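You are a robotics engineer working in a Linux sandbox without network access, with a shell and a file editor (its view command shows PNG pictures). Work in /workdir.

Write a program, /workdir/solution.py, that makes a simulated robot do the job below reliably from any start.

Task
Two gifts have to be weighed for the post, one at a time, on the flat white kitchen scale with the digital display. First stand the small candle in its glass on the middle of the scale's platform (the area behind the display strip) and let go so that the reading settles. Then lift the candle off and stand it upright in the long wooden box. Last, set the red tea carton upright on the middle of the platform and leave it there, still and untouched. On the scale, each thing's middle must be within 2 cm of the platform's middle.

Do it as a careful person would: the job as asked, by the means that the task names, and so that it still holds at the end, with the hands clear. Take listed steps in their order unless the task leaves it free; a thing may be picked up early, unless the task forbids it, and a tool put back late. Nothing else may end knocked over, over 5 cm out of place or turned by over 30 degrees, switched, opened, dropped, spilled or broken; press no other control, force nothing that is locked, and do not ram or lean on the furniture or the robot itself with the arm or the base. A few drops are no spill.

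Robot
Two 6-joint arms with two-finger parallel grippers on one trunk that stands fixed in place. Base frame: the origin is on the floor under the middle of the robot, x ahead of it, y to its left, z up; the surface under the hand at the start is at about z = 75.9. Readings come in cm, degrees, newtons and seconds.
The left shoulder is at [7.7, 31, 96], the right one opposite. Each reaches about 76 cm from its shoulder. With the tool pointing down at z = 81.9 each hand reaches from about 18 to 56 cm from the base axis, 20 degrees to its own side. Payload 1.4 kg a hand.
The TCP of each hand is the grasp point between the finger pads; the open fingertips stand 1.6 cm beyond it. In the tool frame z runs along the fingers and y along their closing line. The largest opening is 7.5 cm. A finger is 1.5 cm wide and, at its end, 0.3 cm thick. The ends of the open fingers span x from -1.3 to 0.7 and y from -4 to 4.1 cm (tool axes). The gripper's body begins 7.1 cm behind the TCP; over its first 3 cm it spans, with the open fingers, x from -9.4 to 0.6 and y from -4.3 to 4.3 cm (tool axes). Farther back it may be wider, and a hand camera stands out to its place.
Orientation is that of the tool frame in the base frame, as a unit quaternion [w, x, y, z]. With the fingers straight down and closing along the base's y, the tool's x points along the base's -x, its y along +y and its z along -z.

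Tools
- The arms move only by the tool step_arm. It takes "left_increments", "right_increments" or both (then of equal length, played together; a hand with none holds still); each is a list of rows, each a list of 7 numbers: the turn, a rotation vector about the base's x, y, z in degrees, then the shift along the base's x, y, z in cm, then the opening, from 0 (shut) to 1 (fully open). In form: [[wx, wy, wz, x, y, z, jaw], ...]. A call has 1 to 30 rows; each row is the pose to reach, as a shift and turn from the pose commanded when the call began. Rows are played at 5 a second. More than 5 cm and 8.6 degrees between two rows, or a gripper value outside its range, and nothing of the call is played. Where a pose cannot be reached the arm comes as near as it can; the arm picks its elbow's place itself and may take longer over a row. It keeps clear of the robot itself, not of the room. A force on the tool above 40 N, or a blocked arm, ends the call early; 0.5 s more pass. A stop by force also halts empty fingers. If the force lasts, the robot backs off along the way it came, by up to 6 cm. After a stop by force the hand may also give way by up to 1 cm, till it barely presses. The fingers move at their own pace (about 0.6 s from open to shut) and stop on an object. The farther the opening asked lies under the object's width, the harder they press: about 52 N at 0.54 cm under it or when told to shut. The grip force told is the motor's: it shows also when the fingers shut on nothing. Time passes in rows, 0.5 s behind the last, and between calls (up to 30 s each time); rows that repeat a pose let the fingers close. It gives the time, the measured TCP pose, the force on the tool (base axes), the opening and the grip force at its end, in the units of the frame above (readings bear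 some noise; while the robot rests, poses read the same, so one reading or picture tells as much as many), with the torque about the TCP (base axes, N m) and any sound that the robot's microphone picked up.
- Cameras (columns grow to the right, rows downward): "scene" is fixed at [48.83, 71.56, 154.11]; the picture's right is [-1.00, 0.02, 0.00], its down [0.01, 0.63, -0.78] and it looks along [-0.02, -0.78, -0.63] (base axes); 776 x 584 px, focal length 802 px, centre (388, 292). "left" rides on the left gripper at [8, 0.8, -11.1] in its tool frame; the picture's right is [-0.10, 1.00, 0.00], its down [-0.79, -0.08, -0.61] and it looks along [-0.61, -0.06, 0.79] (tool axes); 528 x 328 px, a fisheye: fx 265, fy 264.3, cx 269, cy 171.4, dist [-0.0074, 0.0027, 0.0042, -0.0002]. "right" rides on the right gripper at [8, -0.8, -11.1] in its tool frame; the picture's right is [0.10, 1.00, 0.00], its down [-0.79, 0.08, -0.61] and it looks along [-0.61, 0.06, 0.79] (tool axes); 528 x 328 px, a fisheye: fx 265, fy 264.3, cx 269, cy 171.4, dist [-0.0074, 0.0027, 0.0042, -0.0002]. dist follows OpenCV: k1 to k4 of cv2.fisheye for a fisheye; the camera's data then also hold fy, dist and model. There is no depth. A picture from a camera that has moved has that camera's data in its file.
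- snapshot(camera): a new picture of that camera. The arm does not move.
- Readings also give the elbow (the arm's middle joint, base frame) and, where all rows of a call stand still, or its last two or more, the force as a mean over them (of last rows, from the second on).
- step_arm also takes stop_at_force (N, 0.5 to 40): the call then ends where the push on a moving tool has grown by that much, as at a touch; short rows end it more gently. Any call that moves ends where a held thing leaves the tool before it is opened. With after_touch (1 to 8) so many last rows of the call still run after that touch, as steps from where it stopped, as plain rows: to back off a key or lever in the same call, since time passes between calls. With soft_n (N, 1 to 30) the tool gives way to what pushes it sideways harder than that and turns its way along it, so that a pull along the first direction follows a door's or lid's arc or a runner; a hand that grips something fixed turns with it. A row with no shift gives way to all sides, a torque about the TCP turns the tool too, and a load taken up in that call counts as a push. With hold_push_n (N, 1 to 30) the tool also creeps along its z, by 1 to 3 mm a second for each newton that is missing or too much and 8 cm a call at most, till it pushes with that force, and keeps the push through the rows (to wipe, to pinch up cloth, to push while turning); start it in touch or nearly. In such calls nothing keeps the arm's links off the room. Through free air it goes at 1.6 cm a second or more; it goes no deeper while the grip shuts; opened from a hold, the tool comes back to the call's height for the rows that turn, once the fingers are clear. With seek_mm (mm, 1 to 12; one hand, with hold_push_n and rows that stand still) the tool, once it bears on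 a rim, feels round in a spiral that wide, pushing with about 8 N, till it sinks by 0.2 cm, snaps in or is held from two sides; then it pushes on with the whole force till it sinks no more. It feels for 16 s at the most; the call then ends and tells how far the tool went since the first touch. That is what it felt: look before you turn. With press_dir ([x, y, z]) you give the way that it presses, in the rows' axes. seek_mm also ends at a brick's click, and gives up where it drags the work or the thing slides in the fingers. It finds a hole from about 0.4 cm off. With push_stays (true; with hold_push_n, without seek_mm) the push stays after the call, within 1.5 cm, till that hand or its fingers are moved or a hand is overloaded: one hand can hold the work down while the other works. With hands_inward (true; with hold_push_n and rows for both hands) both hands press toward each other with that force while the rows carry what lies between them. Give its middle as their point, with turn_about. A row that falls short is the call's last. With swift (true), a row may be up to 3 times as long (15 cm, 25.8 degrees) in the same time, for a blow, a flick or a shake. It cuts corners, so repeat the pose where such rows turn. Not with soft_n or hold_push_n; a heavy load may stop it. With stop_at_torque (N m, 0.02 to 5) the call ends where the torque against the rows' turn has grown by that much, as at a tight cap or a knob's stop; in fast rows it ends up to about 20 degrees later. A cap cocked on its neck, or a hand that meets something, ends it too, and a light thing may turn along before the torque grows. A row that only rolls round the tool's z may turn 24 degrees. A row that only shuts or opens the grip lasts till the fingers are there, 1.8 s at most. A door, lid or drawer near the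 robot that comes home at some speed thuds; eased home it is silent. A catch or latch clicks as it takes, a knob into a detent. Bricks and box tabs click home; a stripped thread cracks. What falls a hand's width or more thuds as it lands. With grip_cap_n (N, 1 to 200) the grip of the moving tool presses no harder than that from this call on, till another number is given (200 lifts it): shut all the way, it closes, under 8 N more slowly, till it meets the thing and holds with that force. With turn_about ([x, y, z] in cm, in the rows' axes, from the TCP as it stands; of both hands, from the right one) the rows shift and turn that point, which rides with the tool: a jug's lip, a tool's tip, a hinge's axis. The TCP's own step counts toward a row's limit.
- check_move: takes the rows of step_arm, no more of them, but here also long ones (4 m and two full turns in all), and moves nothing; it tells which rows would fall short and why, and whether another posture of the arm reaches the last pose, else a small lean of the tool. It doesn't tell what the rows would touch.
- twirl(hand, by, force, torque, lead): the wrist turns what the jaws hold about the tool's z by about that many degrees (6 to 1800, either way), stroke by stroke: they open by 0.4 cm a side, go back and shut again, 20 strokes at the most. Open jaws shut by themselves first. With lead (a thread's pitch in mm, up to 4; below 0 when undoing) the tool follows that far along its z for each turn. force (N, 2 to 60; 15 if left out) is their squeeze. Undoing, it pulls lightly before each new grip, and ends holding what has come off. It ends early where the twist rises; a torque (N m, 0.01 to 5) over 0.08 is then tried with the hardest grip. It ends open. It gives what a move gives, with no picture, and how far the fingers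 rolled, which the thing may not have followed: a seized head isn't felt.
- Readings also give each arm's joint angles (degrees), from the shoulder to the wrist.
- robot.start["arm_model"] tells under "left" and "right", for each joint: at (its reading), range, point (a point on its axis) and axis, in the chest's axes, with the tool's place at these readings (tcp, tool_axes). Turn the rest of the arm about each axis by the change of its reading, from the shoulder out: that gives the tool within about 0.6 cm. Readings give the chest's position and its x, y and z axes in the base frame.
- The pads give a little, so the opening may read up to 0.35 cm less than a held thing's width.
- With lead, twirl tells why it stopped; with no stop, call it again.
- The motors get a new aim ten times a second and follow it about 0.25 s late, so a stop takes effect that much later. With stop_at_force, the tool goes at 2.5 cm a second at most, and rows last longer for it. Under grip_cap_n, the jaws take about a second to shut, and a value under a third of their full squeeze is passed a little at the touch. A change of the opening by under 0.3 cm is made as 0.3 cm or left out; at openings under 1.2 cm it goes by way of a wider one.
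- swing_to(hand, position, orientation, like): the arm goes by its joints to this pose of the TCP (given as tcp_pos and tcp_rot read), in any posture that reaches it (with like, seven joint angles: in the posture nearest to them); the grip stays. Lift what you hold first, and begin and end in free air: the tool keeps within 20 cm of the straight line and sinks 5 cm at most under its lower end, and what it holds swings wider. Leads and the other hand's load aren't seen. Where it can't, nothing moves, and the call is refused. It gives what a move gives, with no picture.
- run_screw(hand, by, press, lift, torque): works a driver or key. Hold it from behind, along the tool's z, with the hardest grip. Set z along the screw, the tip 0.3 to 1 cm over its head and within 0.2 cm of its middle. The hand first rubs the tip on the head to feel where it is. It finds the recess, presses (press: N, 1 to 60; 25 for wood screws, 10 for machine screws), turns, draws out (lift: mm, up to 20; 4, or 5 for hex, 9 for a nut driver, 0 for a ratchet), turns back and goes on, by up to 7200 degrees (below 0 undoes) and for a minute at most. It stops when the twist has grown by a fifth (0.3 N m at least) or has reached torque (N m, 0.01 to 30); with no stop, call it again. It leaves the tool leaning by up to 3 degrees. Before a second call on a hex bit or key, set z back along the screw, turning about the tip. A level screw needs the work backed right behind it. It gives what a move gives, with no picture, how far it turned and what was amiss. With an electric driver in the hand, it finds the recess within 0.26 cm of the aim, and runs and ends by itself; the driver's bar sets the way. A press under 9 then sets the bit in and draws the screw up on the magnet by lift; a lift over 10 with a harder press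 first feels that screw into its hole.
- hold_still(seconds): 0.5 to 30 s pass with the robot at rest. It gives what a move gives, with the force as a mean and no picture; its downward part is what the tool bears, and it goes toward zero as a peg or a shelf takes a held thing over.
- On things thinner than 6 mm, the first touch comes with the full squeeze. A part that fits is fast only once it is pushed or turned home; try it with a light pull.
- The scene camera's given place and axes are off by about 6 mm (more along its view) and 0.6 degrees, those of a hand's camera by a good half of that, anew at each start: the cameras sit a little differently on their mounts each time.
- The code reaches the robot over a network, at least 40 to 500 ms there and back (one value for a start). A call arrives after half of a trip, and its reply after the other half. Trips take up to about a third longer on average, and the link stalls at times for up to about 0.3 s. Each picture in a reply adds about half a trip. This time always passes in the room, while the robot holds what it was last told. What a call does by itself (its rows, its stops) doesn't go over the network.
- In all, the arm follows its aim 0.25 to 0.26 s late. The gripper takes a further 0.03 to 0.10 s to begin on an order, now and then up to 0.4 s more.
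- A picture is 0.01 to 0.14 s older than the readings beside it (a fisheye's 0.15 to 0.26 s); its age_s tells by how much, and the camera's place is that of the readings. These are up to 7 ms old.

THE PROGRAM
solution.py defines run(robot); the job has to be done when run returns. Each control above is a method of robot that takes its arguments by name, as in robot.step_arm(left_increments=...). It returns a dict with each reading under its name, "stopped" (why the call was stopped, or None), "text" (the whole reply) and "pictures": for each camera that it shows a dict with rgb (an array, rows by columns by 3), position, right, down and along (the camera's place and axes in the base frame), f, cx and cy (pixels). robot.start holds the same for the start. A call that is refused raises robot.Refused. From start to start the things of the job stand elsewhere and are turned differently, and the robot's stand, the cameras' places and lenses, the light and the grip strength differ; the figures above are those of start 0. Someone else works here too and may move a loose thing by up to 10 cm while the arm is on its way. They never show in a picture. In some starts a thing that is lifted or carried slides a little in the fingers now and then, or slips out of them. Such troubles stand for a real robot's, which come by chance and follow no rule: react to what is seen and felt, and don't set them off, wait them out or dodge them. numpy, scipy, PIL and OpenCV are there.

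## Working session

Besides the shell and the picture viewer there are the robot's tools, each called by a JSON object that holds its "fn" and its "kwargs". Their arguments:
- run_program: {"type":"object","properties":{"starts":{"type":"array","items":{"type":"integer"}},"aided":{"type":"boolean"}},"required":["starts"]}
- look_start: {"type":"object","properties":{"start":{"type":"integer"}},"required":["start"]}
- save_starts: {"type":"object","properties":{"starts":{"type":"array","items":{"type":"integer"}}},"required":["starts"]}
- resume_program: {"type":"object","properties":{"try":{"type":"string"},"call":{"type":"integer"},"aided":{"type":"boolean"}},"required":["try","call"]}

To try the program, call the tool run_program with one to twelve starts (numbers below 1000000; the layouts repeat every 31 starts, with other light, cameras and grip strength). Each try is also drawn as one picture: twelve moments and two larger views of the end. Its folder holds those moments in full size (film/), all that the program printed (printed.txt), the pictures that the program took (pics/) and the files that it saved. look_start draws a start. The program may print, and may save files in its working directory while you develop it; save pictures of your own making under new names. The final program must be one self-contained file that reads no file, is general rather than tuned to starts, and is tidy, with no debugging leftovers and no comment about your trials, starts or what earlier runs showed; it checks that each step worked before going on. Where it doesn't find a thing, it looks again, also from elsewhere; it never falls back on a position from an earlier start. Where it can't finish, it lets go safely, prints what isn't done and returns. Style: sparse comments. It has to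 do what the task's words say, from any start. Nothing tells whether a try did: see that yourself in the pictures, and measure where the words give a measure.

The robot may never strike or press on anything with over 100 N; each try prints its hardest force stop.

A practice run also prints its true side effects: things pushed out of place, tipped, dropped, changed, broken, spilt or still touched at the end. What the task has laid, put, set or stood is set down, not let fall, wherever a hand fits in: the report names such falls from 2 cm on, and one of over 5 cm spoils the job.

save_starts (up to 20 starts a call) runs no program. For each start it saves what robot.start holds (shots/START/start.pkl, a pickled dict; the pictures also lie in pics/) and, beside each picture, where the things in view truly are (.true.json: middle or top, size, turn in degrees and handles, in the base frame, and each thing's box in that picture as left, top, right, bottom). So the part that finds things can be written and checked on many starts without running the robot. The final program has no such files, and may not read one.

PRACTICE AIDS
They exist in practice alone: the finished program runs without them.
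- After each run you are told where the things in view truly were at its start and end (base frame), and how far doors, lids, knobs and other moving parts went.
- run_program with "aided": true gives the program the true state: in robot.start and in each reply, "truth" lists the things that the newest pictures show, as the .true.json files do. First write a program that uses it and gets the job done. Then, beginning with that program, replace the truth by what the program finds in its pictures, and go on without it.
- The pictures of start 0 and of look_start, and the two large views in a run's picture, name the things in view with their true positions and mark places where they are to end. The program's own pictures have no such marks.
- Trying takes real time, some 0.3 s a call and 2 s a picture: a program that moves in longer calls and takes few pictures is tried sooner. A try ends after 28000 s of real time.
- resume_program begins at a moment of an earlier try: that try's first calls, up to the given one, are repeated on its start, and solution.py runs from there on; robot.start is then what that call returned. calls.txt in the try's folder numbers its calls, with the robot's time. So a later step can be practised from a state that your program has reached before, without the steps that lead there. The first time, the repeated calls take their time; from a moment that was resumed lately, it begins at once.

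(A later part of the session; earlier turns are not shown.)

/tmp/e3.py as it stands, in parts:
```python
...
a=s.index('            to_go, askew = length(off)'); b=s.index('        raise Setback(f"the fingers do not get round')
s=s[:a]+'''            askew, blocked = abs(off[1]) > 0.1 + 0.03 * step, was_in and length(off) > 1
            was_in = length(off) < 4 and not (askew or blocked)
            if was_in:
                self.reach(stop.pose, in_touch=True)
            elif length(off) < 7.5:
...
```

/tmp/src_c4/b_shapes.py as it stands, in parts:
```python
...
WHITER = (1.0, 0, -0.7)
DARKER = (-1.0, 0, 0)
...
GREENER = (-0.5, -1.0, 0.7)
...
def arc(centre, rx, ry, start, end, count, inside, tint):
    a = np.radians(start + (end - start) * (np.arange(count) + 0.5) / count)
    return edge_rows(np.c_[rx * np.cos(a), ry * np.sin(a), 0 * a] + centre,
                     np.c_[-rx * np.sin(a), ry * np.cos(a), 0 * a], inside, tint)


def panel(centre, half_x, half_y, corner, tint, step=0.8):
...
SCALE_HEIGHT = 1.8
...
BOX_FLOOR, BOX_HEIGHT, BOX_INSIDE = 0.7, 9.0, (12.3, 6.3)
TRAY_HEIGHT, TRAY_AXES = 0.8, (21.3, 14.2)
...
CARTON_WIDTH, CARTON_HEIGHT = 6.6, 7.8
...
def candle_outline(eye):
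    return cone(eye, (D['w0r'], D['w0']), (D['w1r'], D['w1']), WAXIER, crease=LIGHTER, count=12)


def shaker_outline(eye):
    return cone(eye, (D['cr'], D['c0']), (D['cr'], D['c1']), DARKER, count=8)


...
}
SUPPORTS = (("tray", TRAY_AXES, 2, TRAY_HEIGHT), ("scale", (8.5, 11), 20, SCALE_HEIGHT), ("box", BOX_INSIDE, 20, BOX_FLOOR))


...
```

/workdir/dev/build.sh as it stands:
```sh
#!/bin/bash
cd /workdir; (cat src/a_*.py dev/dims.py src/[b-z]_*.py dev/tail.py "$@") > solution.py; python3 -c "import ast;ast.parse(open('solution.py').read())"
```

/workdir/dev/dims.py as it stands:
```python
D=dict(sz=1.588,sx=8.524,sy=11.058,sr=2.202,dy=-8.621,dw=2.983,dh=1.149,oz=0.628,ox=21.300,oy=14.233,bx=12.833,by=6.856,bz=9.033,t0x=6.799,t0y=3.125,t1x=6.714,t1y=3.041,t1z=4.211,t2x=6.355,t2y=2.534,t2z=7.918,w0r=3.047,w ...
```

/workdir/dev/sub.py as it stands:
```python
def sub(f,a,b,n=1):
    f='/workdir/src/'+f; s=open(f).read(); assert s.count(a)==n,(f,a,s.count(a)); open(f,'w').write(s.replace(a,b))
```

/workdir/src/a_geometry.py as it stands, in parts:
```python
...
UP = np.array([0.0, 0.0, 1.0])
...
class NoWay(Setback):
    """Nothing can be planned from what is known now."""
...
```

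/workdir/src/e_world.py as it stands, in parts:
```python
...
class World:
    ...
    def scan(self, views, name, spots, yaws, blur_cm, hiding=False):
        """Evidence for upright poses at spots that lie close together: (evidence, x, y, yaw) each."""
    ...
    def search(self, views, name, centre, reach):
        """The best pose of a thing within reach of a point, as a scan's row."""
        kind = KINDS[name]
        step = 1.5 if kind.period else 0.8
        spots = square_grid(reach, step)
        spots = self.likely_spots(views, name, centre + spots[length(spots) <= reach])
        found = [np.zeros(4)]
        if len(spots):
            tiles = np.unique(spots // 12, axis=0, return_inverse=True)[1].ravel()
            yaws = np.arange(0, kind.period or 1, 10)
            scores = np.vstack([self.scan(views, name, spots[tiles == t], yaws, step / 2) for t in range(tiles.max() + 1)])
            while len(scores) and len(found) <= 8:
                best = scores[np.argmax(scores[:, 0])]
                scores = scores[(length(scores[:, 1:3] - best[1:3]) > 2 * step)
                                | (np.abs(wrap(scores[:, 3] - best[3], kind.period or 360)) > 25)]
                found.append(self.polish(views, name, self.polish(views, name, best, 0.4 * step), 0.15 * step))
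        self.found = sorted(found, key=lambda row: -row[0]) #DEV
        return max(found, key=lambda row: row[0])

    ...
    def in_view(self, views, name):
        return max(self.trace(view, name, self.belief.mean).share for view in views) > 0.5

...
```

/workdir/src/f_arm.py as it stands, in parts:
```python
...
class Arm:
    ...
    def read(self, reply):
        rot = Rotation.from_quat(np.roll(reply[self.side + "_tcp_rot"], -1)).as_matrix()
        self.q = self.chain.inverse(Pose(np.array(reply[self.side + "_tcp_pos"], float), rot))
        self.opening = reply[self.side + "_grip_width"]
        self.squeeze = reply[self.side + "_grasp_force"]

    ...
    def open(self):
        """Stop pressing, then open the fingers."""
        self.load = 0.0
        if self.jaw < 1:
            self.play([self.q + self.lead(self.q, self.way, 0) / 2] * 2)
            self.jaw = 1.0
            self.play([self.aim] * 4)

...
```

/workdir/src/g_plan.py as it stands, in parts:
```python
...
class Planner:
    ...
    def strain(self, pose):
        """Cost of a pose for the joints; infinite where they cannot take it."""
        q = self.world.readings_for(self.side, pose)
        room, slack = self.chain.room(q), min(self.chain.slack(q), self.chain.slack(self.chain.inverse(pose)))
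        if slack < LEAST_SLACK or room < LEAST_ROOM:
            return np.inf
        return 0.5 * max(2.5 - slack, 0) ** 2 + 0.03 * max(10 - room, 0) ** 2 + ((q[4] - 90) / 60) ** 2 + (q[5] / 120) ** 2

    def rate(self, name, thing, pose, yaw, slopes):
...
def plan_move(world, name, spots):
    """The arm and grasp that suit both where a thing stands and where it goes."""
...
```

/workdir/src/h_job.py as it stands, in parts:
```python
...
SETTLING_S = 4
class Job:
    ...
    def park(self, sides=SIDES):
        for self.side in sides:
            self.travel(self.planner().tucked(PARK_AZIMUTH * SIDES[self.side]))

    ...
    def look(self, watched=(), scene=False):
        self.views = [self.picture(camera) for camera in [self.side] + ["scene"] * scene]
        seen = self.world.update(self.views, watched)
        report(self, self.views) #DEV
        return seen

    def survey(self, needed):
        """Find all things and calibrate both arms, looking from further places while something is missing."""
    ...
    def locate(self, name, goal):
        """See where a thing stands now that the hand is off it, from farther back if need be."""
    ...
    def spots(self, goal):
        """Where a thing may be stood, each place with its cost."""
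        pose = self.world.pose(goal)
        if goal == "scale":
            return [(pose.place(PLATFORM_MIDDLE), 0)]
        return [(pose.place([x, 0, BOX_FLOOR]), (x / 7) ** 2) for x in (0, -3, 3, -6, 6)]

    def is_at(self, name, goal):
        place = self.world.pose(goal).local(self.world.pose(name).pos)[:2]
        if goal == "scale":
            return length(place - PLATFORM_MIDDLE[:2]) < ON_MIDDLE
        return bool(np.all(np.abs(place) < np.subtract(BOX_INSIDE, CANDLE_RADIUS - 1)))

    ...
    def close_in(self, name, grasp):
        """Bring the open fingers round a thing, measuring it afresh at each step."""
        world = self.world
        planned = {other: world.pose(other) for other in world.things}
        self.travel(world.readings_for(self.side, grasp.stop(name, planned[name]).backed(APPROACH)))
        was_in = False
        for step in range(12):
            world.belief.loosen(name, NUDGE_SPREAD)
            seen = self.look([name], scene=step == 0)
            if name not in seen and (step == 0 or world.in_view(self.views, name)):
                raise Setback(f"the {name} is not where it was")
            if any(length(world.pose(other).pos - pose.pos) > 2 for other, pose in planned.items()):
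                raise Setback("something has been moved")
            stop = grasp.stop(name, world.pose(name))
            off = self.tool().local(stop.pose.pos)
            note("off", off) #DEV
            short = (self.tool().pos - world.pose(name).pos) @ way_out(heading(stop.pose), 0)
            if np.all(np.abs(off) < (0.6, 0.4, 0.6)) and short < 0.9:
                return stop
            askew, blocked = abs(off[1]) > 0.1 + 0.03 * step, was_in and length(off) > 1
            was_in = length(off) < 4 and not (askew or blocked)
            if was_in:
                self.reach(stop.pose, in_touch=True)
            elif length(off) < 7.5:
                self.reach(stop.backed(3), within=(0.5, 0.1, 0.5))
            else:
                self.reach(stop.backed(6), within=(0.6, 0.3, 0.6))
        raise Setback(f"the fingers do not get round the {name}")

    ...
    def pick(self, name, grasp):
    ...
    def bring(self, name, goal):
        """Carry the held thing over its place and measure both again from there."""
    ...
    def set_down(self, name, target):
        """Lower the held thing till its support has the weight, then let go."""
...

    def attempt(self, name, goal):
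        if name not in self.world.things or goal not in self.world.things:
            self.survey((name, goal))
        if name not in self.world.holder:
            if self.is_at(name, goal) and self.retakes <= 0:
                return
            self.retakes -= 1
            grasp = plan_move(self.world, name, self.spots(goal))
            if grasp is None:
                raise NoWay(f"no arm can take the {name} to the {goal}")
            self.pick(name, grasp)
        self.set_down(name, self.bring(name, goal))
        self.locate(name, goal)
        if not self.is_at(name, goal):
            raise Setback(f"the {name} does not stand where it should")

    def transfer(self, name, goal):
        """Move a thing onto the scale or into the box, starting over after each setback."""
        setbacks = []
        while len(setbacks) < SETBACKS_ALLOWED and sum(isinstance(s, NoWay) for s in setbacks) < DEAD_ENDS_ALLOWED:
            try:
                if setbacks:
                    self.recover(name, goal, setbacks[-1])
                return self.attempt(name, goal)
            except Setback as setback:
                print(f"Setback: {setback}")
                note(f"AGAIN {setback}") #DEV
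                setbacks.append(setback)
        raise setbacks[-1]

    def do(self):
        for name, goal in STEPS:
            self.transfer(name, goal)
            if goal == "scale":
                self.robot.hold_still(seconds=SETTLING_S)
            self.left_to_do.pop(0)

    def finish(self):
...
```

```bash
cd /workdir && python3 - <<'E'
exec(open('dev/sub.py').read())
sub('h_job.py','''            seen = self.look([name], scene=step == 0)
            if name not in seen and (step == 0 or world.in_view(self.views, name)):
''','''            seen = step > 0 and name in self.look([name]) or name in self.look([name], scene=True)
            if not seen and (step == 0 or world.in_view(self.views, name)):
''')
sub('h_job.py','''    def attempt(self, name, goal):
        if name not in self.world.things or goal not in self.world.things:
            self.survey((name, goal))
        if name not in self.world.holder:
            if self.is_at(name, goal) and self.retakes <= 0:
                return
            self.retakes -= 1
            grasp = plan_move(self.world, name, self.spots(goal))
            if grasp is None:
                raise NoWay(f"no arm can take the {name} to the {goal}")
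            self.pick(name, grasp)
        self.set_down(name, self.bring(name, goal))
        self.locate(name, goal)
        if not self.is_at(name, goal):
''','''    def attempt(self, name, goal):
        world = self.world
        if name not in world.things or goal not in world.things:
            self.survey((name, goal))
        if name not in world.holder and (self.retakes > 0 or not self.is_at(name, goal)):
            self.retakes -= 1
            grasp = plan_move(world, name, self.spots(goal))
            if grasp is None:
                raise NoWay(f"no arm can take the {name} to the {goal}")
            self.pick(name, grasp)
        if name in world.holder:
            self.set_down(name, self.bring(name, goal))
            self.locate(name, goal)
        if goal == "scale" and self.is_at(name, goal):
            self.park()
            self.robot.hold_still(seconds=SETTLING_S)
            self.look(scene=True)
        if not self.is_at(name, goal):
''')
sub('h_job.py','''            self.transfer(name, goal)
            if goal == "scale":
                self.robot.hold_still(seconds=SETTLING_S)
            self.left_to_do.pop(0)
''','''            self.transfer(name, goal)
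            self.left_to_do.pop(0)
''')
E
grep -n "D\[" src/*.py | cut -c1-220; grep -n "#DEV" src/*.py | cut -c1-120 | wc -l; cat dev/dims.py
```

```text
src/b_shapes.py:99:SCALE_FACE = np.vstack([panel(UP * D['sz'], D['sx'], D['sy'], D['sr'], WHITER),
src/b_shapes.py:100:                        panel(np.array([0, D['dy'], 1.8]), D['dw'], D['dh'], 0, GREENER, 0.6),
src/b_shapes.py:102:TRAY_EDGE = arc(UP * D['oz'], D['ox'], D['oy'], 0, 360, 64, UP * 0.7, BLUER)
src/b_shapes.py:106:    return prism(eye, [(D['bx'], D['by'], 0), (D['bx'], D['by'], D['bz'])], YELLOWER, far_top=YELLOWER, step=1.0)
src/b_shapes.py:110:    return prism(eye, [(D['t0x'], D['t0y'], 0), (D['t1x'], D['t1y'], D['t1z']), (D['t2x'], D['t2y'], D['t2z'])], REDDER, near_top=REDDER,
src/b_shapes.py:115:    return cone(eye, (D['w0r'], D['w0']), (D['w1r'], D['w1']), WAXIER, crease=LIGHTER, count=12)
src/b_shapes.py:119:    return cone(eye, (D['cr'], D['c0']), (D['cr'], D['c1']), DARKER, count=8)
src/b_shapes.py:123:    return np.vstack([cone(eye, (D['lr'], D['l0']), (0.6, D['l1']), WAXIER),
src/b_shapes.py:124:                      cone(eye, (D['h0r'], D['h0']), (D['h1r'], D['h1']), WHITER, count=6)])
src/b_shapes.py:128:    parts = [prism(eye, [(D['nx'], D['ny'], 0.6), (D['nx'], D['ny'], D['nz'])], ANY)]
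src/b_shapes.py:138:    knots = np.array([(-2.8, D['f0'], -1.9), (-0.75, D['f1'], 1.2), (0.35, D['f2'], D['gz']), (0.35, D['g0'], D['gz']),
src/b_shapes.py:139:                      (0.65, D['g1'], 0.1), (0.65, D['g2'], -1.65), (0.65, D['g3'], -4.0)]) + [0, opening / 2, 0]
15
D=dict(sz=1.588,sx=8.524,sy=11.058,sr=2.202,dy=-8.621,dw=2.983,dh=1.149,oz=0.628,ox=21.300,oy=14.233,bx=12.833,by=6.856,bz=9.033,t0x=6.799,t0y=3.125,t1x=6.714,t1y=3.041,t1z=4.211,t2x=6.355,t2y=2.534,t2z=7.918,w0r=3.047,w1r=3.161,w0=0.214,w1=4.118,cr=1.995,c0=6.733,c1=8.318,lr=3.692,l0=0.100,l1=3.032,h0r=6.176,h0=15.148,h1r=4.380,h1=25.865,nx=5.715,ny=1.503,nz=13.519,f0=-0.059,f1=-0.022,f2=0.052,gz=1.560,g0=0.330,g1=0.330,g2=0.660,g3=1.659)
```

```bash
cd /workdir && cp -r src /tmp/src_c5 && python3 - <<'E'
import re
exec(open('dev/dims.py').read())
s=open('src/b_shapes.py').read()
def num(m):
    v=round(D[m[1]],2); t=('%.2f'%v).rstrip('0').rstrip('.'); return t
s=re.sub(r"D\['(\w+)'\]",num,s); open('src/b_shapes.py','w').write(s)
E
cat > dev/final.sh <<'E'
#!/bin/bash
cd /workdir; cat src/*.py | grep -v '#DEV' > solution.py; python3 -c "import ast;ast.parse(open('solution.py').read())"
E
chmod +x dev/final.sh; dev/final.sh; wc solution.py; awk 'length>120{print FILENAME": "FNR": "length}' solution.py; python3 -m pyflakes solution.py 2>&1 | head; python3 - <<'E'
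import ast,re,collections
src=open('/workdir/solution.py').read(); t=ast.parse(src)
names=[]
for n in ast.walk(t):
    if isinstance(n,(ast.FunctionDef,ast.ClassDef)): names.append(n.name)
    if isinstance(n,ast.Name) and isinstance(n.ctx,ast.Store): names.append(n.id)
    if isinstance(n,ast.Attribute) and isinstance(n.ctx,ast.Store): names.append(n.attr)
    if isinstance(n,ast.arg): names.append(n.arg)
for n in sorted(set(names)):
    if len(re.findall(r'\b'+n+r'\b',src))<2: print('unused',n)
for f in ast.walk(t):
    if isinstance(f,ast.FunctionDef):
        loads={n.id for n in ast.walk(f) if isinstance(n,ast.Name) and isinstance(n.ctx,ast.Load)}
        for n in {a.arg for a in f.args.args}|{n.id for n in ast.walk(f) if isinstance(n,ast.Name) and isinstance(n.ctx,ast.Store)}:
            if n not in loads and n not in('_','self'): print(f.name,'unused local',n)
E
sed -n 95,145p src/b_shapes.py
```

```text
 1697  9013 78371 solution.py
solution.py: 331: 124
solution.py: 905: 123
solution.py: 1209: 123
python3.13: No module named pyflakes
unused CARTON_WIDTH
unused __matmul__
unused run
BOX_FLOOR, BOX_HEIGHT, BOX_INSIDE = 0.7, 9.0, (12.3, 6.3)
TRAY_HEIGHT, TRAY_AXES = 0.8, (21.3, 14.2)
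CANDLE_RADIUS, CANDLE_HEIGHT = 3.5, 6.6
CARTON_WIDTH, CARTON_HEIGHT = 6.6, 7.8
SCALE_FACE = np.vstack([panel(UP * 1.59, 8.52, 11.06, 2.2, WHITER),
                        panel(np.array([0, -8.62, 1.8]), 2.98, 1.15, 0, GREENER, 0.6),
                        arc([5.5, -8.6, 2.0], 0.95, 0.95, 0, 360, 12, [5.5, -8.6, 2.0], DARKER)])
TRAY_EDGE = arc(UP * 0.63, 21.3, 14.23, 0, 360, 64, UP * 0.7, BLUER)


def box_outline(eye):
    return prism(eye, [(12.83, 6.86, 0), (12.83, 6.86, 9.03)], YELLOWER, far_top=YELLOWER, step=1.0)


def carton_outline(eye):
    return prism(eye, [(6.8, 3.12, 0), (6.71, 3.04, 4.21), (6.36, 2.53, 7.92)], REDDER, near_top=REDDER,
                 foot=(REDDER, ANY), step=0.6)


def candle_outline(eye):
    return cone(eye, (3.05, 0.21), (3.16, 4.12), WAXIER, crease=LIGHTER, count=12)


def shaker_outline(eye):
    return cone(eye, (2, 6.73), (2, 8.32), DARKER, count=8)


def lamp_outline(eye):
    return np.vstack([cone(eye, (3.69, 0.1), (0.6, 3.03), WAXIER),
                      cone(eye, (6.18, 15.15), (4.38, 25.86), WHITER, count=6)])


def napkins_outline(eye):
    parts = [prism(eye, [(5.71, 1.5, 0.6), (5.71, 1.5, 13.52)], ANY)]
    if abs(eye[1]) > 4:
        y = np.sign(eye[1]) * 2.3
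        plate = [(-4.9, y, 0.2), (-3.4, y, 8.6), (-2, y, 10), (2, y, 10), (3.4, y, 8.6), (4.9, y, 0.2)]
        parts += [line(a, b, (0, y, 5), ANY) for a, b in zip(plate, plate[1:])]
    return np.vstack(parts)


def finger_outline(opening):
    """The fingers' silhouette in their own camera, from the pad's far edge over the tip to the back."""
    knots = np.array([(-2.8, -0.06, -1.9), (-0.75, -0.02, 1.2), (0.35, 0.05, 1.56), (0.35, 0.33, 1.56),
                      (0.65, 0.33, 0.1), (0.65, 0.66, -1.65), (0.65, 1.66, -4.0)]) + [0, opening / 2, 0]
    parts = []
    for points in (knots, knots * [1, -1, 1]):
        inside = points[3] - [0, 0, 2.5] + np.sign(points[3, 1]) * np.array([0, 0.1, 0])
        parts += [line(a, b, inside, DARKER, length(b - a) / 6) for a, b in zip(points, points[1:])]
    return np.vstack(parts)
```

```bash
cd /workdir && python3 - <<'E'
exec(open('dev/sub.py').read())
sub('b_shapes.py','''CARTON_WIDTH, CARTON_HEIGHT = 6.6, 7.8
SCALE_FACE = np.vstack([panel(UP * 1.59, 8.52, 11.06, 2.2, WHITER),
                        panel(np.array([0, -8.62, 1.8]), 2.98, 1.15, 0, GREENER, 0.6),
                        arc([5.5, -8.6, 2.0], 0.95, 0.95, 0, 360, 12, [5.5, -8.6, 2.0], DARKER)])
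''','''CARTON_HEIGHT = 7.8
SCALE_RIM = panel(UP * 1.59, 8.52, 11.06, 2.2, WHITER)
SCALE_DISPLAY = panel(np.array([0, -8.62, SCALE_HEIGHT]), 2.98, 1.15, 0, GREENER, 0.6)
SCALE_BUTTON = arc([5.5, -8.6, 2.0], 0.95, 0.95, 0, 360, 12, [5.5, -8.6, 2.0], DARKER)
SCALE_FACE = np.vstack([SCALE_RIM, SCALE_DISPLAY, SCALE_BUTTON])
''')
sub('b_shapes.py','''SUPPORTS = (("tray", TRAY_AXES, 2, TRAY_HEIGHT), ("scale", (8.5, 11), 20, SCALE_HEIGHT), ("box", BOX_INSIDE, 20, BOX_FLOOR))
''','''# What may be stood on: (name, half sizes, squareness of its edge, height).
SUPPORTS = (("tray", TRAY_AXES, 2, TRAY_HEIGHT), ("scale", (8.5, 11), 20, SCALE_HEIGHT),
            ("box", BOX_INSIDE, 20, BOX_FLOOR))
''')
sub('b_shapes.py','''def candle_outline(eye):
''','''def candle_outline(eye):
    """The wax alone, for the glass hardly shows."""
''')
sub('b_shapes.py','''def shaker_outline(eye):
''','''def shaker_outline(eye):
    """The dark cap alone."""
''')
sub('e_world.py','''            scores = np.vstack([self.scan(views, name, spots[tiles == t], yaws, step / 2) for t in range(tiles.max() + 1)])
''','''            scores = np.vstack([self.scan(views, name, spots[tiles == t], yaws, step / 2) for t in np.unique(tiles)])
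''')
sub('g_plan.py','''        return 0.5 * max(2.5 - slack, 0) ** 2 + 0.03 * max(10 - room, 0) ** 2 + ((q[4] - 90) / 60) ** 2 + (q[5] / 120) ** 2
''','''        wrist_turn = ((q[4] - 90) / 60) ** 2 + (q[5] / 120) ** 2
        return 0.5 * max(2.5 - slack, 0) ** 2 + 0.03 * max(10 - room, 0) ** 2 + wrist_turn
''')
sub('h_job.py','''    except Setback as setback:
        print(f"Giving up: {setback}")
''','''    except (Setback, np.linalg.LinAlgError) as reason:
        print(f"Giving up: {reason}")
''')
E
sed -i 's#cat src/a_\*.py dev/dims.py src/\[b-z\]_\*.py#cat src/*.py#' dev/build.sh; cat dev/build.sh; dev/build.sh; head -8 dev/new.py | cut -c1-200
```

```text
#!/bin/bash
cd /workdir; (cat src/*.py dev/tail.py "$@") > solution.py; python3 -c "import ast;ast.parse(open('solution.py').read())"
import os; os.environ["OMP_NUM_THREADS"]=os.environ["OPENBLAS_NUM_THREADS"]="1"
import sys,pickle,json,glob,os,time; sys.path.insert(0,'/workdir')
from mont import mont
exec(open('/workdir/dev/dims.py').read())
for _f in sorted(glob.glob('/workdir/src/*.py')): exec(compile(open(_f).read(),_f,'exec'))
np.set_printoptions(precision=2,suppress=True,linewidth=170)
def start_of(s): return pickle.load(open(f'/workdir/shots/{s}/start.pkl','rb'))
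def log_of(run): return pickle.load(open(f'/workdir/runs/{run}/log.pkl','rb'))
```

{"fn": "run_program", "kwargs": {"starts": [100,101,102,103,104,105,106,107,108,109,110,111], "aided": true}}

```text
start 100: the program ran to its end; ended at 269 s after 106 calls; force stops 0; side effects: none; picture: runs/017_start100/film.png
truly, at the start (base frame, cm): jar candle middle [69.8, 11.1, 80.1], turned -135.0 degrees; kitchen scale pan top [52.0, -3.8, 77.8], turned -45.0 degrees; peg box top [32.5, 9.8, 76.7], turned 109.0 degrees; tea box middle [62.9, -19.1, 79.9], turned -135.0 degrees; peg box middle [32.5, 9.8, 80.5], turned 109.0 degrees; kitchen scale tare button middle [48.6, -15.1, 77.9], slid to -0.0 (shut 0.0, open 0.2); kitchen scale middle [50.8, -5.1, 76.9], turned -45.0 degrees; wad of napkins middle [69.2, 22.7, 83.6], turned -95.0 degrees; wad of napkins middle [70.8, 22.2, 84.0], turned -95.0 degrees; napkin holder middle [70.0, 22.6, 81.8], turned -95.0 degrees; oval tray middle [75.7, 14.1, 76.4], turned -85.0 degrees
truly, at the end (base frame, cm): jar candle middle [32.2, 9.1, 80.0], turned 130.0 degrees; kitchen scale pan top [52.0, -3.8, 77.8], turned -45.0 degrees; peg box top [32.5, 9.8, 76.7], turned 109.0 degrees; tea box middle [52.0, -3.8, 81.7], turned -150.0 degrees
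truly, parts that move: kitchen scale tare button slides from 0 (shut) to 2 (open) mm: -0 at the start, -0 to -0 on the way, -0 at the end; table lamp switch turns from 0 (shut) to 50 (open) degrees: 50 at the start, 50 to 50 on the way, 50 at the end
Setback: something has been moved
calls 107 cpu 85

start 101: the program ran to its end; ended at 275 s after 93 calls; force stops 0; side effects: none; picture: runs/017_start101/film.png
truly, at the start (base frame, cm): jar candle middle [76.9, 11.1, 80.1], turned -135.0 degrees; kitchen scale pan top [57.8, -3.0, 77.8], turned -45.0 degrees; peg box top [29.8, 12.4, 76.7], turned 112.0 degrees; tea box middle [70.0, -19.1, 79.9], turned -135.0 degrees; peg box middle [29.8, 12.4, 80.5], turned 112.0 degrees; kitchen scale tare button middle [54.4, -14.2, 77.9], slid to -0.0 (shut 0.0, open 0.2); kitchen scale middle [56.6, -4.2, 76.9], turned -45.0 degrees
truly, at the end (base frame, cm): jar candle middle [31.0, 9.3, 80.0], turned -159.0 degrees; kitchen scale pan top [57.8, -3.0, 77.8], turned -45.0 degrees; peg box top [29.8, 12.4, 76.7], turned 111.0 degrees; tea box middle [77.9, -19.8, 79.9], turned -136.0 degrees
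truly, parts that move: kitchen scale tare button slides from 0 (shut) to 2 (open) mm: -0 at the start, -0 to -0 on the way, -0 at the end; table lamp switch turns from 0 (shut) to 50 (open) degrees: 50 at the start, 50 to 50 on the way, 50 at the end
Setback: something has been moved
Setback: no arm can take the carton to the scale
Setback: no arm can take the carton to the scale
Setback: no arm can take the carton to the scale
Giving up: no arm can take the carton to the scale
Not done: the carton on the scale
calls 94 cpu 150

start 102: the program ran to its end; ended at 225 s after 93 calls; force stops 0; side effects: none; picture: runs/017_start102/film.png
truly, at the start (base frame, cm): jar candle middle [71.2, -16.8, 80.1], turned 135.0 degrees; kitchen scale pan top [57.1, 2.3, 77.8], turned -135.0 degrees; peg box top [70.6, 31.7, 76.7], turned -110.0 degrees; tea box middle [41.0, -9.9, 79.9], turned 135.0 degrees; table pepper shaker middle [60.0, -21.8, 81.0], turned 135.0 degrees; kitchen scale tare button middle [45.9, 5.7, 77.9], slid to -0.0 (shut 0.0, open 0.2); table salt shaker middle [63.3, -26.5, 81.0], turned 135.0 degrees; kitchen scale middle [55.9, 3.5, 76.9], turned -135.0 degrees; battery table lamp middle [72.8, -29.7, 89.8], turned 135.0 degrees; oval tray middle [74.2, -22.6, 76.4], turned -175.0 degrees
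truly, at the end (base frame, cm): jar candle middle [70.1, 29.3, 80.0], turned 157.0 degrees; kitchen scale pan top [57.1, 2.3, 77.8], turned -135.0 degrees; peg box top [70.6, 31.7, 76.7], turned -110.0 degrees; tea box middle [57.4, 2.2, 81.7], turned 152.0 degrees
truly, parts that move: kitchen scale tare button slides from 0 (shut) to 2 (open) mm: -0 at the start, -0 to -0 on the way, -0 at the end; table lamp switch turns from 0 (shut) to 50 (open) degrees: 50 at the start, 50 to 50 on the way, 50 at the end
calls 94 cpu 80

start 103: the program ran to its end; ended at 256 s after 106 calls; force stops 0; side effects: none; picture: runs/017_start103/film.png
truly, at the start (base frame, cm): jar candle middle [71.2, -16.8, 80.1], turned 135.0 degrees; kitchen scale pan top [57.1, 2.3, 77.8], turned -135.0 degrees; tea box middle [41.0, -9.9, 79.9], turned 135.0 degrees; kitchen scale tare button middle [45.9, 5.7, 77.9], slid to -0.0 (shut 0.0, open 0.2); kitchen scale middle [55.9, 3.5, 76.9], turned -135.0 degrees
truly, at the end (base frame, cm): jar candle middle [69.9, 25.3, 80.0], turned 164.0 degrees; kitchen scale pan top [57.1, 2.3, 77.8], turned -135.0 degrees; tea box middle [57.2, 2.2, 81.7], turned 152.0 degrees
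truly, parts that move: kitchen scale tare button slides from 0 (shut) to 2 (open) mm: -0 at the start, -0 to -0 on the way, -0 at the end; table lamp switch turns from 0 (shut) to 50 (open) degrees: 50 at the start, 50 to 50 on the way, 50 at the end
calls 107 cpu 133

start 104: the program ran to its end; ended at 216 s after 94 calls; force stops 0; side effects: none; picture: runs/017_start104/film.png
truly, at the start (base frame, cm): jar candle middle [73.3, 7.6, 80.1], turned -135.0 degrees; kitchen scale pan top [54.3, -6.5, 77.8], turned -45.0 degrees; peg box top [30.4, 1.8, 76.7], turned 47.0 degrees; tea box middle [66.5, -22.6, 79.9], turned -135.0 degrees; kitchen scale tare button middle [50.8, -17.7, 77.9], slid to -0.0 (shut 0.0, open 0.2); peg box middle [30.4, 1.8, 80.5], turned 47.0 degrees; kitchen scale middle [53.0, -7.8, 76.9], turned -45.0 degrees
truly, at the end (base frame, cm): jar candle middle [30.3, 1.8, 80.0], turned 109.0 degrees; peg box top [30.4, 1.8, 76.7], turned 47.0 degrees; tea box middle [54.4, -6.4, 81.7], turned -154.0 degrees
truly, parts that move: kitchen scale tare button slides from 0 (shut) to 2 (open) mm: -0 at the start, -0 to -0 on the way, -0 at the end; table lamp switch turns from 0 (shut) to 50 (open) degrees: 50 at the start, 50 to 50 on the way, 50 at the end
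calls 95 cpu 85

start 105: the program ran to its end; ended at 199 s after 80 calls; force stops 0; side effects: none; picture: runs/017_start105/film.png
truly, at the start (base frame, cm): jar candle middle [71.2, -16.8, 80.1], turned 135.0 degrees; kitchen scale pan top [57.1, 2.3, 77.8], turned -135.0 degrees; tea box middle [41.0, -9.9, 79.9], turned 135.0 degrees; kitchen scale tare button middle [45.9, 5.7, 77.9], slid to -0.0 (shut 0.0, open 0.2); kitchen scale middle [55.9, 3.5, 76.9], turned -135.0 degrees; table pepper shaker middle [60.0, -21.8, 81.0], turned 135.0 degrees; table salt shaker middle [63.3, -26.5, 81.0], turned 135.0 degrees
truly, at the end (base frame, cm): jar candle middle [72.4, 28.3, 80.0], turned 163.0 degrees; kitchen scale pan top [57.1, 2.3, 77.8], turned -135.0 degrees; tea box middle [41.0, -9.9, 79.9], turned 135.0 degrees
truly, parts that move: kitchen scale tare button slides from 0 (shut) to 2 (open) mm: -0 at the start, -0 to -0 on the way, -0 at the end; table lamp switch turns from 0 (shut) to 50 (open) degrees: 50 at the start, 50 to 50 on the way, 50 at the end
Setback: the candle has shifted in the fingers
Setback: the candle has shifted in the fingers
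Setback: the candle has shifted in the fingers
Setback: there is no room to set the candle down
Setback: there is no room to set the candle down
Setback: there is no room to set the candle down
Giving up: there is no room to set the candle down
Not done: the candle in the box
Not done: the carton on the scale
calls 81 cpu 75

start 106: the program ran to its end; ended at 235 s after 110 calls; force stops 0; side effects: none; picture: runs/017_start106/film.png
truly, at the start (base frame, cm): jar candle middle [73.3, 7.6, 80.1], turned -135.0 degrees; kitchen scale pan top [54.3, -6.5, 77.8], turned -45.0 degrees; peg box top [32.0, 5.2, 76.7], turned 134.0 degrees; tea box middle [66.5, -22.6, 79.9], turned -135.0 degrees; peg box middle [32.0, 5.2, 80.5], turned 134.0 degrees; kitchen scale tare button middle [50.8, -17.7, 77.9], slid to -0.0 (shut 0.0, open 0.2); kitchen scale middle [53.0, -7.8, 76.9], turned -45.0 degrees
truly, at the end (base frame, cm): jar candle middle [32.1, 5.1, 80.0], turned 174.0 degrees; kitchen scale pan top [54.3, -6.5, 77.8], turned -45.0 degrees; peg box top [32.0, 5.2, 76.7], turned 134.0 degrees; tea box middle [55.0, -6.3, 81.7], turned -155.0 degrees
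truly, parts that move: kitchen scale tare button slides from 0 (shut) to 2 (open) mm: -0 at the start, -0 to -0 on the way, -0 at the end; table lamp switch turns from 0 (shut) to 50 (open) degrees: 50 at the start, 50 to 50 on the way, 50 at the end
Setback: stopped in row 6 (left hand): the held thing left the tool; the commanded pose is now the measured one
calls 111 cpu 80

start 107: the program ran to its end; ended at 262 s after 134 calls; force stops 0; side effects: none; picture: runs/017_start107/film.png
truly, at the start (base frame, cm): jar candle middle [71.2, -16.8, 80.1], turned 135.0 degrees; kitchen scale pan top [57.1, 2.3, 77.8], turned -135.0 degrees; peg box top [68.8, 32.9, 76.7], turned -146.0 degrees; tea box middle [41.0, -9.9, 79.9], turned 135.0 degrees; kitchen scale tare button middle [45.9, 5.7, 77.9], slid to -0.0 (shut 0.0, open 0.2); kitchen scale middle [55.9, 3.5, 76.9], turned -135.0 degrees; peg box middle [68.8, 32.9, 80.5], turned -146.0 degrees; table pepper shaker middle [60.0, -21.8, 81.0], turned 135.0 degrees; table salt shaker middle [63.3, -26.5, 81.0], turned 135.0 degrees
truly, at the end (base frame, cm): jar candle middle [66.2, 31.0, 80.0], turned 126.0 degrees; tea box middle [57.5, 1.9, 81.7], turned 151.0 degrees
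truly, parts that move: kitchen scale tare button slides from 0 (shut) to 2 (open) mm: -0 at the start, -0 to -0 on the way, -0 at the end; table lamp switch turns from 0 (shut) to 50 (open) degrees: 50 at the start, 50 to 50 on the way, 50 at the end
Setback: stopped in row 6 (left hand): the held thing left the tool; the commanded pose is now the measured one
Setback: stopped in row 7 (left hand): the held thing left the tool; the commanded pose is now the measured one
calls 135 cpu 95

start 108: the program ran to its end; ended at 221 s after 91 calls; force stops 0; side effects: none; picture: runs/017_start108/film.png
truly, at the start (base frame, cm): jar candle middle [73.3, 7.6, 80.1], turned -135.0 degrees; kitchen scale pan top [54.3, -6.5, 77.8], turned -45.0 degrees; peg box top [32.1, 7.4, 76.7], turned 180.0 degrees; tea box middle [66.5, -22.6, 79.9], turned -135.0 degrees; kitchen scale tare button middle [50.8, -17.7, 77.9], slid to -0.0 (shut 0.0, open 0.2); kitchen scale middle [53.0, -7.8, 76.9], turned -45.0 degrees; peg box middle [32.1, 7.4, 80.5], turned 180.0 degrees
truly, at the end (base frame, cm): jar candle middle [32.2, 7.3, 80.0], turned -98.0 degrees; kitchen scale pan top [54.3, -6.5, 77.8], turned -45.0 degrees; tea box middle [54.5, -6.3, 81.7], turned -154.0 degrees
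truly, parts that move: kitchen scale tare button slides from 0 (shut) to 2 (open) mm: -0 at the start, -0 to -0 on the way, -0 at the end; table lamp switch turns from 0 (shut) to 50 (open) degrees: 50 at the start, 50 to 50 on the way, 50 at the end
calls 92 cpu 76

start 109: the program ran to its end; ended at 274 s after 129 calls; force stops 0; side effects: none; picture: runs/017_start109/film.png
truly, at the start (base frame, cm): jar candle middle [71.2, -16.8, 80.1], turned 135.0 degrees; kitchen scale pan top [57.1, 2.3, 77.8], turned -135.0 degrees; peg box top [72.9, 30.1, 76.7], turned 62.0 degrees; tea box middle [41.0, -9.9, 79.9], turned 135.0 degrees; kitchen scale tare button middle [45.9, 5.7, 77.9], slid to -0.0 (shut 0.0, open 0.2); kitchen scale middle [55.9, 3.5, 76.9], turned -135.0 degrees; table pepper shaker middle [60.0, -21.8, 81.0], turned 135.0 degrees; table salt shaker middle [63.3, -26.5, 81.0], turned 135.0 degrees
truly, at the end (base frame, cm): jar candle middle [72.0, 27.7, 80.0], turned 136.0 degrees; kitchen scale pan top [57.1, 2.3, 77.8], turned -135.0 degrees; peg box top [72.9, 30.1, 76.7], turned 62.0 degrees; tea box middle [57.3, 2.2, 81.7], turned 152.0 degrees
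truly, parts that move: kitchen scale tare button slides from 0 (shut) to 2 (open) mm: -0 at the start, -0 to -0 on the way, -0 at the end; table lamp switch turns from 0 (shut) to 50 (open) degrees: 50 at the start, 50 to 50 on the way, 50 at the end
Setback: stopped in row 8 (right hand): the held thing left the tool; the commanded pose is now the measured one
Setback: stopped in row 6 (right hand): the held thing left the tool; the commanded pose is now the measured one
calls 130 cpu 90

start 110: the program ran to its end; ended at 246 s after 117 calls; force stops 0; side effects: none; picture: runs/017_start110/film.png
truly, at the start (base frame, cm): jar candle middle [71.2, -16.8, 80.1], turned 135.0 degrees; kitchen scale pan top [57.1, 2.3, 77.8], turned -135.0 degrees; tea box middle [41.0, -9.9, 79.9], turned 135.0 degrees; kitchen scale tare button middle [45.9, 5.7, 77.9], slid to -0.0 (shut 0.0, open 0.2); kitchen scale middle [55.9, 3.5, 76.9], turned -135.0 degrees; peg box middle [70.6, 30.8, 80.5], turned 45.0 degrees; table pepper shaker middle [60.0, -21.8, 81.0], turned 135.0 degrees; table salt shaker middle [63.3, -26.5, 81.0], turned 135.0 degrees
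truly, at the end (base frame, cm): jar candle middle [65.9, 27.2, 80.0], turned 121.0 degrees; kitchen scale pan top [57.1, 2.3, 77.8], turned -135.0 degrees; tea box middle [57.4, 2.1, 81.7], turned 153.0 degrees
truly, parts that move: kitchen scale tare button slides from 0 (shut) to 2 (open) mm: -0 at the start, -0 to -0 on the way, -0 at the end; table lamp switch turns from 0 (shut) to 50 (open) degrees: 50 at the start, 50 to 50 on the way, 50 at the end
Setback: stopped in row 6 (left hand): the held thing left the tool; the commanded pose is now the measured one
calls 118 cpu 93

start 111: the program ran to its end; ended at 216 s after 95 calls; force stops 0; side effects: none; picture: runs/017_start111/film.png
truly, at the start (base frame, cm): jar candle middle [71.2, -16.8, 80.1], turned 135.0 degrees; kitchen scale pan top [57.1, 2.3, 77.8], turned -135.0 degrees; peg box top [71.1, 31.6, 76.7], turned -106.0 degrees; tea box middle [41.0, -9.9, 79.9], turned 135.0 degrees; kitchen scale tare button middle [45.9, 5.7, 77.9], slid to -0.0 (shut 0.0, open 0.2); kitchen scale middle [55.9, 3.5, 76.9], turned -135.0 degrees
truly, at the end (base frame, cm): jar candle middle [71.0, 28.4, 80.0], turned 161.0 degrees; tea box middle [57.3, 2.1, 81.7], turned 151.0 degrees
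truly, parts that move: kitchen scale tare button slides from 0 (shut) to 2 (open) mm: -0 at the start, -0 to -0 on the way, -0 at the end; table lamp switch turns from 0 (shut) to 50 (open) degrees: 50 at the start, 50 to 50 on the way, 50 at the end
calls 96 cpu 82
```

```bash
cd /workdir && python3 dev/ev.py runs/017_* 2>&1 | grep -v "find scale" | cut -c1-130; grep -E "^\[(5[6-9]|6[0-9]|7[0-9]|80) " runs/017_start105/dev.txt | grep -vE "scale true|carton true" | cut -c1-200
```

```text
== 017_start100
   23 AGAIN something has been moved
   47 candle on scale, off by 0.2
   78 MOVED box [  0.57  33.95   9.72 107.3 ] [  0.68  33.8    9.57 107.38]
   99 carton on scale, off by 0.0
== 017_start101
   35 candle on scale, off by 0.2
   65 MOVED box [  0.52  29.8   12.34 110.24] [  0.6   29.72  12.26 110.  ]
   66 step_arm carton [70.0, -19.1, 79.9] -> [76.3, -19.7, 79.9] dyaw -2.0 tilt 0 
   67 snapshot carton [76.3, -19.7, 79.9] -> [77.9, -19.8, 79.9] dyaw 1.0 tilt 0 
   68 MOVED carton [ -0.22  69.46 -19.47  42.24] [  0.66  77.63 -20.15  42.62]
   68 AGAIN something has been moved
   70 AGAIN no arm can take the carton to the scale
   82 AGAIN no arm can take the carton to the scale
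   93 AGAIN no arm can take the carton to the scale
== 017_start102
   34 candle on scale, off by 0.7
   86 carton on scale, off by 0.3
== 017_start103
   44 candle on scale, off by 0.2
== 017_start104
   34 candle on scale, off by 0.1
   81 step_arm carton [65.7, -23.0, 81.3] -> [54.3, -7.1, 84.6] dyaw -19.0 tilt 5 held
   84 step_arm carton [54.3, -7.1, 84.6] -> [54.1, -6.5, 82.3] dyaw 1.0 tilt 5 held
   87 carton on scale, off by 0.1
== 017_start105
   35 candle on scale, off by 0.0
   58 AGAIN the candle has shifted in the fingers
   63 AGAIN the candle has shifted in the fingers
   68 AGAIN the candle has shifted in the fingers
   70 AGAIN there is no room to set the candle down
   72 AGAIN there is no room to set the candle down
   74 AGAIN there is no room to set the candle down
== 017_start106
   24 AGAIN stopped in row 6 (left hand): the held thing left the tool; the commanded pose is now the measured one
   50 candle on scale, off by 0.4
   97 step_arm carton [65.6, -22.9, 79.9] -> [54.0, -7.1, 83.2] dyaw -19.0 tilt 5 held
   103 carton on scale, off by 0.7
== 017_start107
   33 candle on scale, off by 0.1
   79 AGAIN stopped in row 6 (left hand): the held thing left the tool; the commanded pose is now the measured one
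   98 AGAIN stopped in row 7 (left hand): the held thing left the tool; the commanded pose is now the measured one
== 017_start108
   33 candle on scale, off by 0.4
   84 carton on scale, off by 0.3
== 017_start109
   27 step_arm candle [70.6, -16.8, 81.8] -> [67.1, -12.0, 80.1] dyaw 8.0 tilt 0 
   27 AGAIN stopped in row 8 (right hand): the held thing left the tool; the commanded pose is now the measured one
   32 MOVED candle [-0.22 66.26 -7.03  0.  ] [  0.76  67.65 -11.88   0.  ]
   43 step_arm candle [67.1, -12.0, 80.1] -> [66.2, -12.3, 80.1] dyaw -1.0 tilt 0 
   43 AGAIN stopped in row 6 (right hand): the held thing left the tool; the commanded pose is now the measured one
   48 MOVED candle [  0.7   67.01 -12.2    0.  ] [  0.83  66.74 -12.27   0.  ]
   68 candle on scale, off by 0.2
   120 carton on scale, off by 0.2
== 017_start110
   35 candle on scale, off by 0.9
   58 step_arm candle [57.7, 1.9, 81.1] -> [57.2, 2.3, 81.1] dyaw -4.0 tilt 0 
   58 candle on scale, off by 0.1
   58 AGAIN stopped in row 6 (left hand): the held thing left the tool; the commanded pose is now the measured one
== 017_start111
   34 candle on scale, off by 0.4
   65 MOVED candle [ 0.13 70.05 30.29  0.  ] [ 0.26 70.4  30.26  0.  ]
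   68 MOVED carton [  0.56  40.92  -9.14 134.76] [  0.69  41.07  -9.29 134.75]
[56 t156]   follow left n=22 miss [-0.01  0.45  0.12] [-1. -1.  1. -1.  1.  1.] [ 0.38  0.26 -0.29  0.13 -0.13 -0.25] 6.68
[58 t156]  view 25 left box:0.77/0.3 tray:0.67/0.3 napkin:0.60/0.5
[58 t156]  view 26 scene scale:0.68/1.0 box:0.72/0.9 carton:0.71/1.0 tray:0.75/0.9 lamp:0.54/0.9 shaker:0.91/1.0 second:0.89/1.0 napkin:0.43/1.0
[58 t156]     box true [70.9 31.4 80.5] tilt 0 err [-0.51  0.38  0.02] yaw -0.3 
[58 t156]     candle true [70.  28.4 90.4] tilt 1 err [-0.01  0.47  0.15] yaw 0.0 [-0.3   0.14  0.41  0.05 -0.09 -0.04]
[58 t156] AGAIN the candle has shifted in the fingers
[60 t156]  view 27 left box:0.78/0.3 tray:0.68/0.3 napkin:0.61/0.5
[60 t156]  view 28 scene scale:0.68/1.0 box:0.72/0.9 carton:0.70/1.0 tray:0.75/0.9 lamp:0.54/0.9 shaker:0.91/1.0 second:0.89/1.0 napkin:0.44/1.0
[60 t156]     box true [70.9 31.4 80.5] tilt 0 err [-0.55  0.37  0.02] yaw -0.5 
[60 t156]     candle true [70.1 28.5 90.5] tilt 1 err [-0.13  0.35  0.05] yaw 0.0 [-0.3   0.14  0.41  0.05 -0.09 -0.04]
[60 t156]   routes [ 7.27 16.57   inf 11.92 19.16 19.   18.7  24.09 24.26]
[61 t163]   follow left n=3 miss [-0.04 -0.12 -0.09] [ 1. -1.  1. -1.  1. -1.] [-0.03  0.6  -1.46  1.01  0.24 -0.17] 6.68
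[63 t163]  view 29 left box:0.77/0.3 tray:0.70/0.3 napkin:0.60/0.5
[63 t163]  view 30 scene scale:0.68/1.0 box:0.72/0.9 carton:0.70/1.0 tray:0.75/0.9 lamp:0.54/0.9 shaker:0.91/1.0 second:0.89/1.0 napkin:0.43/1.0
[63 t163]     box true [70.9 31.4 80.5] tilt 0 err [-0.56  0.34  0.02] yaw -0.6 
[63 t163]     candle true [70.  28.5 90.3] tilt 2 err [-0.08  0.19  0.11] yaw 0.0 [-0.3   0.14  0.41  0.05 -0.09 -0.04]
[63 t163] AGAIN the candle has shifted in the fingers
[65 t163]  view 31 left box:0.78/0.3 tray:0.69/0.3 napkin:0.61/0.5
[65 t163]  view 32 scene scale:0.68/1.0 box:0.72/0.9 carton:0.70/1.0 tray:0.75/0.9 lamp:0.54/0.9 shaker:0.91/1.0 second:0.89/1.0 napkin:0.43/1.0
[65 t163]     box true [70.9 31.4 80.5] tilt 0 err [-0.58  0.32  0.02] yaw -0.6 
[65 t163]     candle true [70.  28.5 90.3] tilt 2 err [-0.08  0.2   0.1 ] yaw 0.0 [-0.3   0.14  0.41  0.05 -0.09 -0.04]
[65 t163]   routes [ 7.27   inf 18.06 12.88 21.25 21.18 20.92 26.98 27.4 ]
[66 t170]   follow left n=3 miss [ 0.12 -0.04 -0.12] [ 1.  1. -1.  1.  1. -1.] [-0.05 -0.89  1.51 -0.76 -0.09 -0.03] 6.68
[68 t170]  view 33 left box:0.78/0.3 tray:0.70/0.3 napkin:0.60/0.5
[68 t170]  view 34 scene scale:0.68/1.0 box:0.72/0.9 carton:0.70/1.0 tray:0.75/0.9 lamp:0.53/0.9 shaker:0.91/1.0 second:0.89/1.0 napkin:0.43/1.0
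[68 t170]     box true [70.9 31.4 80.5] tilt 0 err [-0.58  0.31  0.02] yaw -0.7 
[68 t170]     candle true [70.1 28.5 90.4] tilt 1 err [-0.02  0.21  0.08] yaw 0.0 [-0.3   0.15  0.41  0.05 -0.09 -0.04]
[68 t170] AGAIN the candle has shifted in the fingers
[70 t170]  view 35 left box:0.78/0.3 tray:0.69/0.3 napkin:0.61/0.5 candle:0.36/0.4
[70 t170]  view 36 scene scale:0.68/1.0 box:0.72/0.9 carton:0.70/1.0 tray:0.75/0.9 lamp:0.53/0.9 shaker:0.91/1.0 second:0.89/1.0 napkin:0.42/1.0
[70 t170]     box true [70.9 31.4 80.5] tilt 0 err [-0.57  0.3   0.02] yaw -0.7 
[70 t170]     candle true [70.1 28.5 90.4] tilt 1 err [0.77 0.11 5.49] yaw 0.0 [-0.92 11.3   2.05 -3.9  -0.08 -3.79]
[70 t170] AGAIN there is no room to set the candle down
[72 t170]  view 37 left box:0.62/0.4 tray:0.70/0.3 napkin:0.61/0.5
[72 t170]  view 38 scene scale:0.69/1.0 box:0.72/0.9 carton:0.70/1.0 tray:0.75/0.9 lamp:0.53/0.9 shaker:0.91/1.0 second:0.89/1.0 napkin:0.43/1.0
[72 t170]     box true [70.9 31.4 80.5] tilt 0 err [-0.57  0.3   0.03] yaw -0.7 
[72 t170]     candle true [70.1 28.5 90.4] tilt 1 err [0.77 0.11 5.5 ] yaw 0.0 [-0.92 11.3   2.05 -3.9  -0.08 -3.79]
[72 t170] AGAIN there is no room to set the candle down
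[74 t170]  view 39 left box:0.63/0.4 tray:0.68/0.3 napkin:0.61/0.5
[74 t170]  view 40 scene scale:0.68/1.0 box:0.72/0.9 carton:0.70/1.0 tray:0.75/0.9 lamp:0.54/0.9 shaker:0.91/1.0 second:0.89/1.0 napkin:0.43/1.0
[74 t170]     box true [70.9 31.4 80.5] tilt 0 err [-0.56  0.3   0.03] yaw -0.7 
[74 t170]     candle true [70.1 28.5 90.4] tilt 1 err [0.77 0.11 5.5 ] yaw 0.0 [-0.92 11.3   2.05 -3.9  -0.08 -3.79]
[74 t170] AGAIN there is no room to set the candle down
[78 t190]   routes [159.86 202.33 434.17 391.85  35.47 190.03  32.65 144.37]
[79 t193]   follow left n=12 miss [0.17 0.07 0.24] [ 0.  1. -1.  1.  1.  1.] [-0.2  -0.51  1.33 -0.51 -0.14 -0.17] 7.49
[79 t193]   routes [1.44 2.58 1.47 2.61  inf  inf  inf  inf  inf  inf  inf  inf 2.07 3.21 2.1  3.24]
[80 t198]   follow left n=21 miss [0.28 0.79 0.49] [-1. -1.  1.  1. -1. -1.] [ 0.52 -0.75  1.56  0.48  0.25  0.57] 7.49
```

```bash
cd /workdir && python3 - <<'E'
import cv2,numpy as np
d='runs/017_start105/'
import os; print([f for f in os.listdir(d) if not f.startswith('v')])
a=[cv2.imread(d+f'v{k:02d}.jpg') for k in (23,25)]
s=cv2.imread(d+'v26.jpg')
os.makedirs('/tmp/v',exist_ok=True)
top=np.hstack(a); s=cv2.resize(s[:,:],None,fx=1,fy=1)
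out=np.zeros((top.shape[0]+s.shape[0],top.shape[1],3),np.uint8); out[:top.shape[0]]=top; out[top.shape[0]:,:s.shape[1]]=s
cv2.imwrite('/tmp/v/a.png',out)
E
grep -E "^\[(5[0-5]) " runs/017_start105/dev.txt | grep -vE "scale true|carton true" | cut -c1-200
```

```text
['film', 'dev.txt', 'calls.txt', 'solution.py', 'printed.txt', 'pics', 'log.pkl', 'film.png']
[50 t143]   follow left n=6 miss [-0.07  0.01 -0.11] [ 0.  1. -1.  1. -1. -1.] [ 0.04 -0.07 -0.05 -0.06  0.24  0.03] 7.49
[51 t143]  view 22 left scale:0.56/0.3 box:0.67/0.3 carton:0.65/0.2 tray:0.46/0.3 lamp:0.84/0.2 second:0.69/0.8 napkin:0.57/0.3 candle:0.63/0.8
[51 t143]     box true [70.9 31.4 80.5] tilt 0 err [-0.37  0.38  0.02] yaw 0.4 
[51 t143]     candle true [57.1  2.3 81.1] tilt 0 err [-0.43  0.31 -0.  ] yaw 0.0 
[51 t143] off [-0.14  0.15 -0.1 ]
[53 t148]   follow left n=5 miss [-0.17  0.17 -0.46] [ 0. -1.  1.  1. -0. -0.] [ 0.08 -0.34 -0.1  -0.36  0.31  0.3 ] 6.86
[55 t148]  view 23 left scale:0.60/0.3 box:0.65/0.3 carton:0.68/0.3 tray:0.37/0.3 lamp:0.85/0.2 second:0.75/1.0 napkin:0.60/0.3 candle:0.67/0.7
[55 t148]  view 24 scene scale:0.78/0.8 box:0.70/1.0 carton:0.62/0.5 tray:0.75/0.9 lamp:0.53/0.9 shaker:0.91/1.0 second:0.89/1.0 napkin:0.44/1.0 candle:0.60/0.5
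[55 t148]     box true [70.9 31.4 80.5] tilt 0 err [-0.38  0.32  0.02] yaw 0.3 
[55 t148]     candle true [56.1  2.7 82.7] tilt 1 err [-0.42  0.34 -0.  ] yaw 0.0 [-0.31  0.2   0.42  0.05 -0.09 -0.03]
[55 t148]   routes [46.16   inf 46.74 49.14 48.95 47.84 51.03 51.53 49.56]
```

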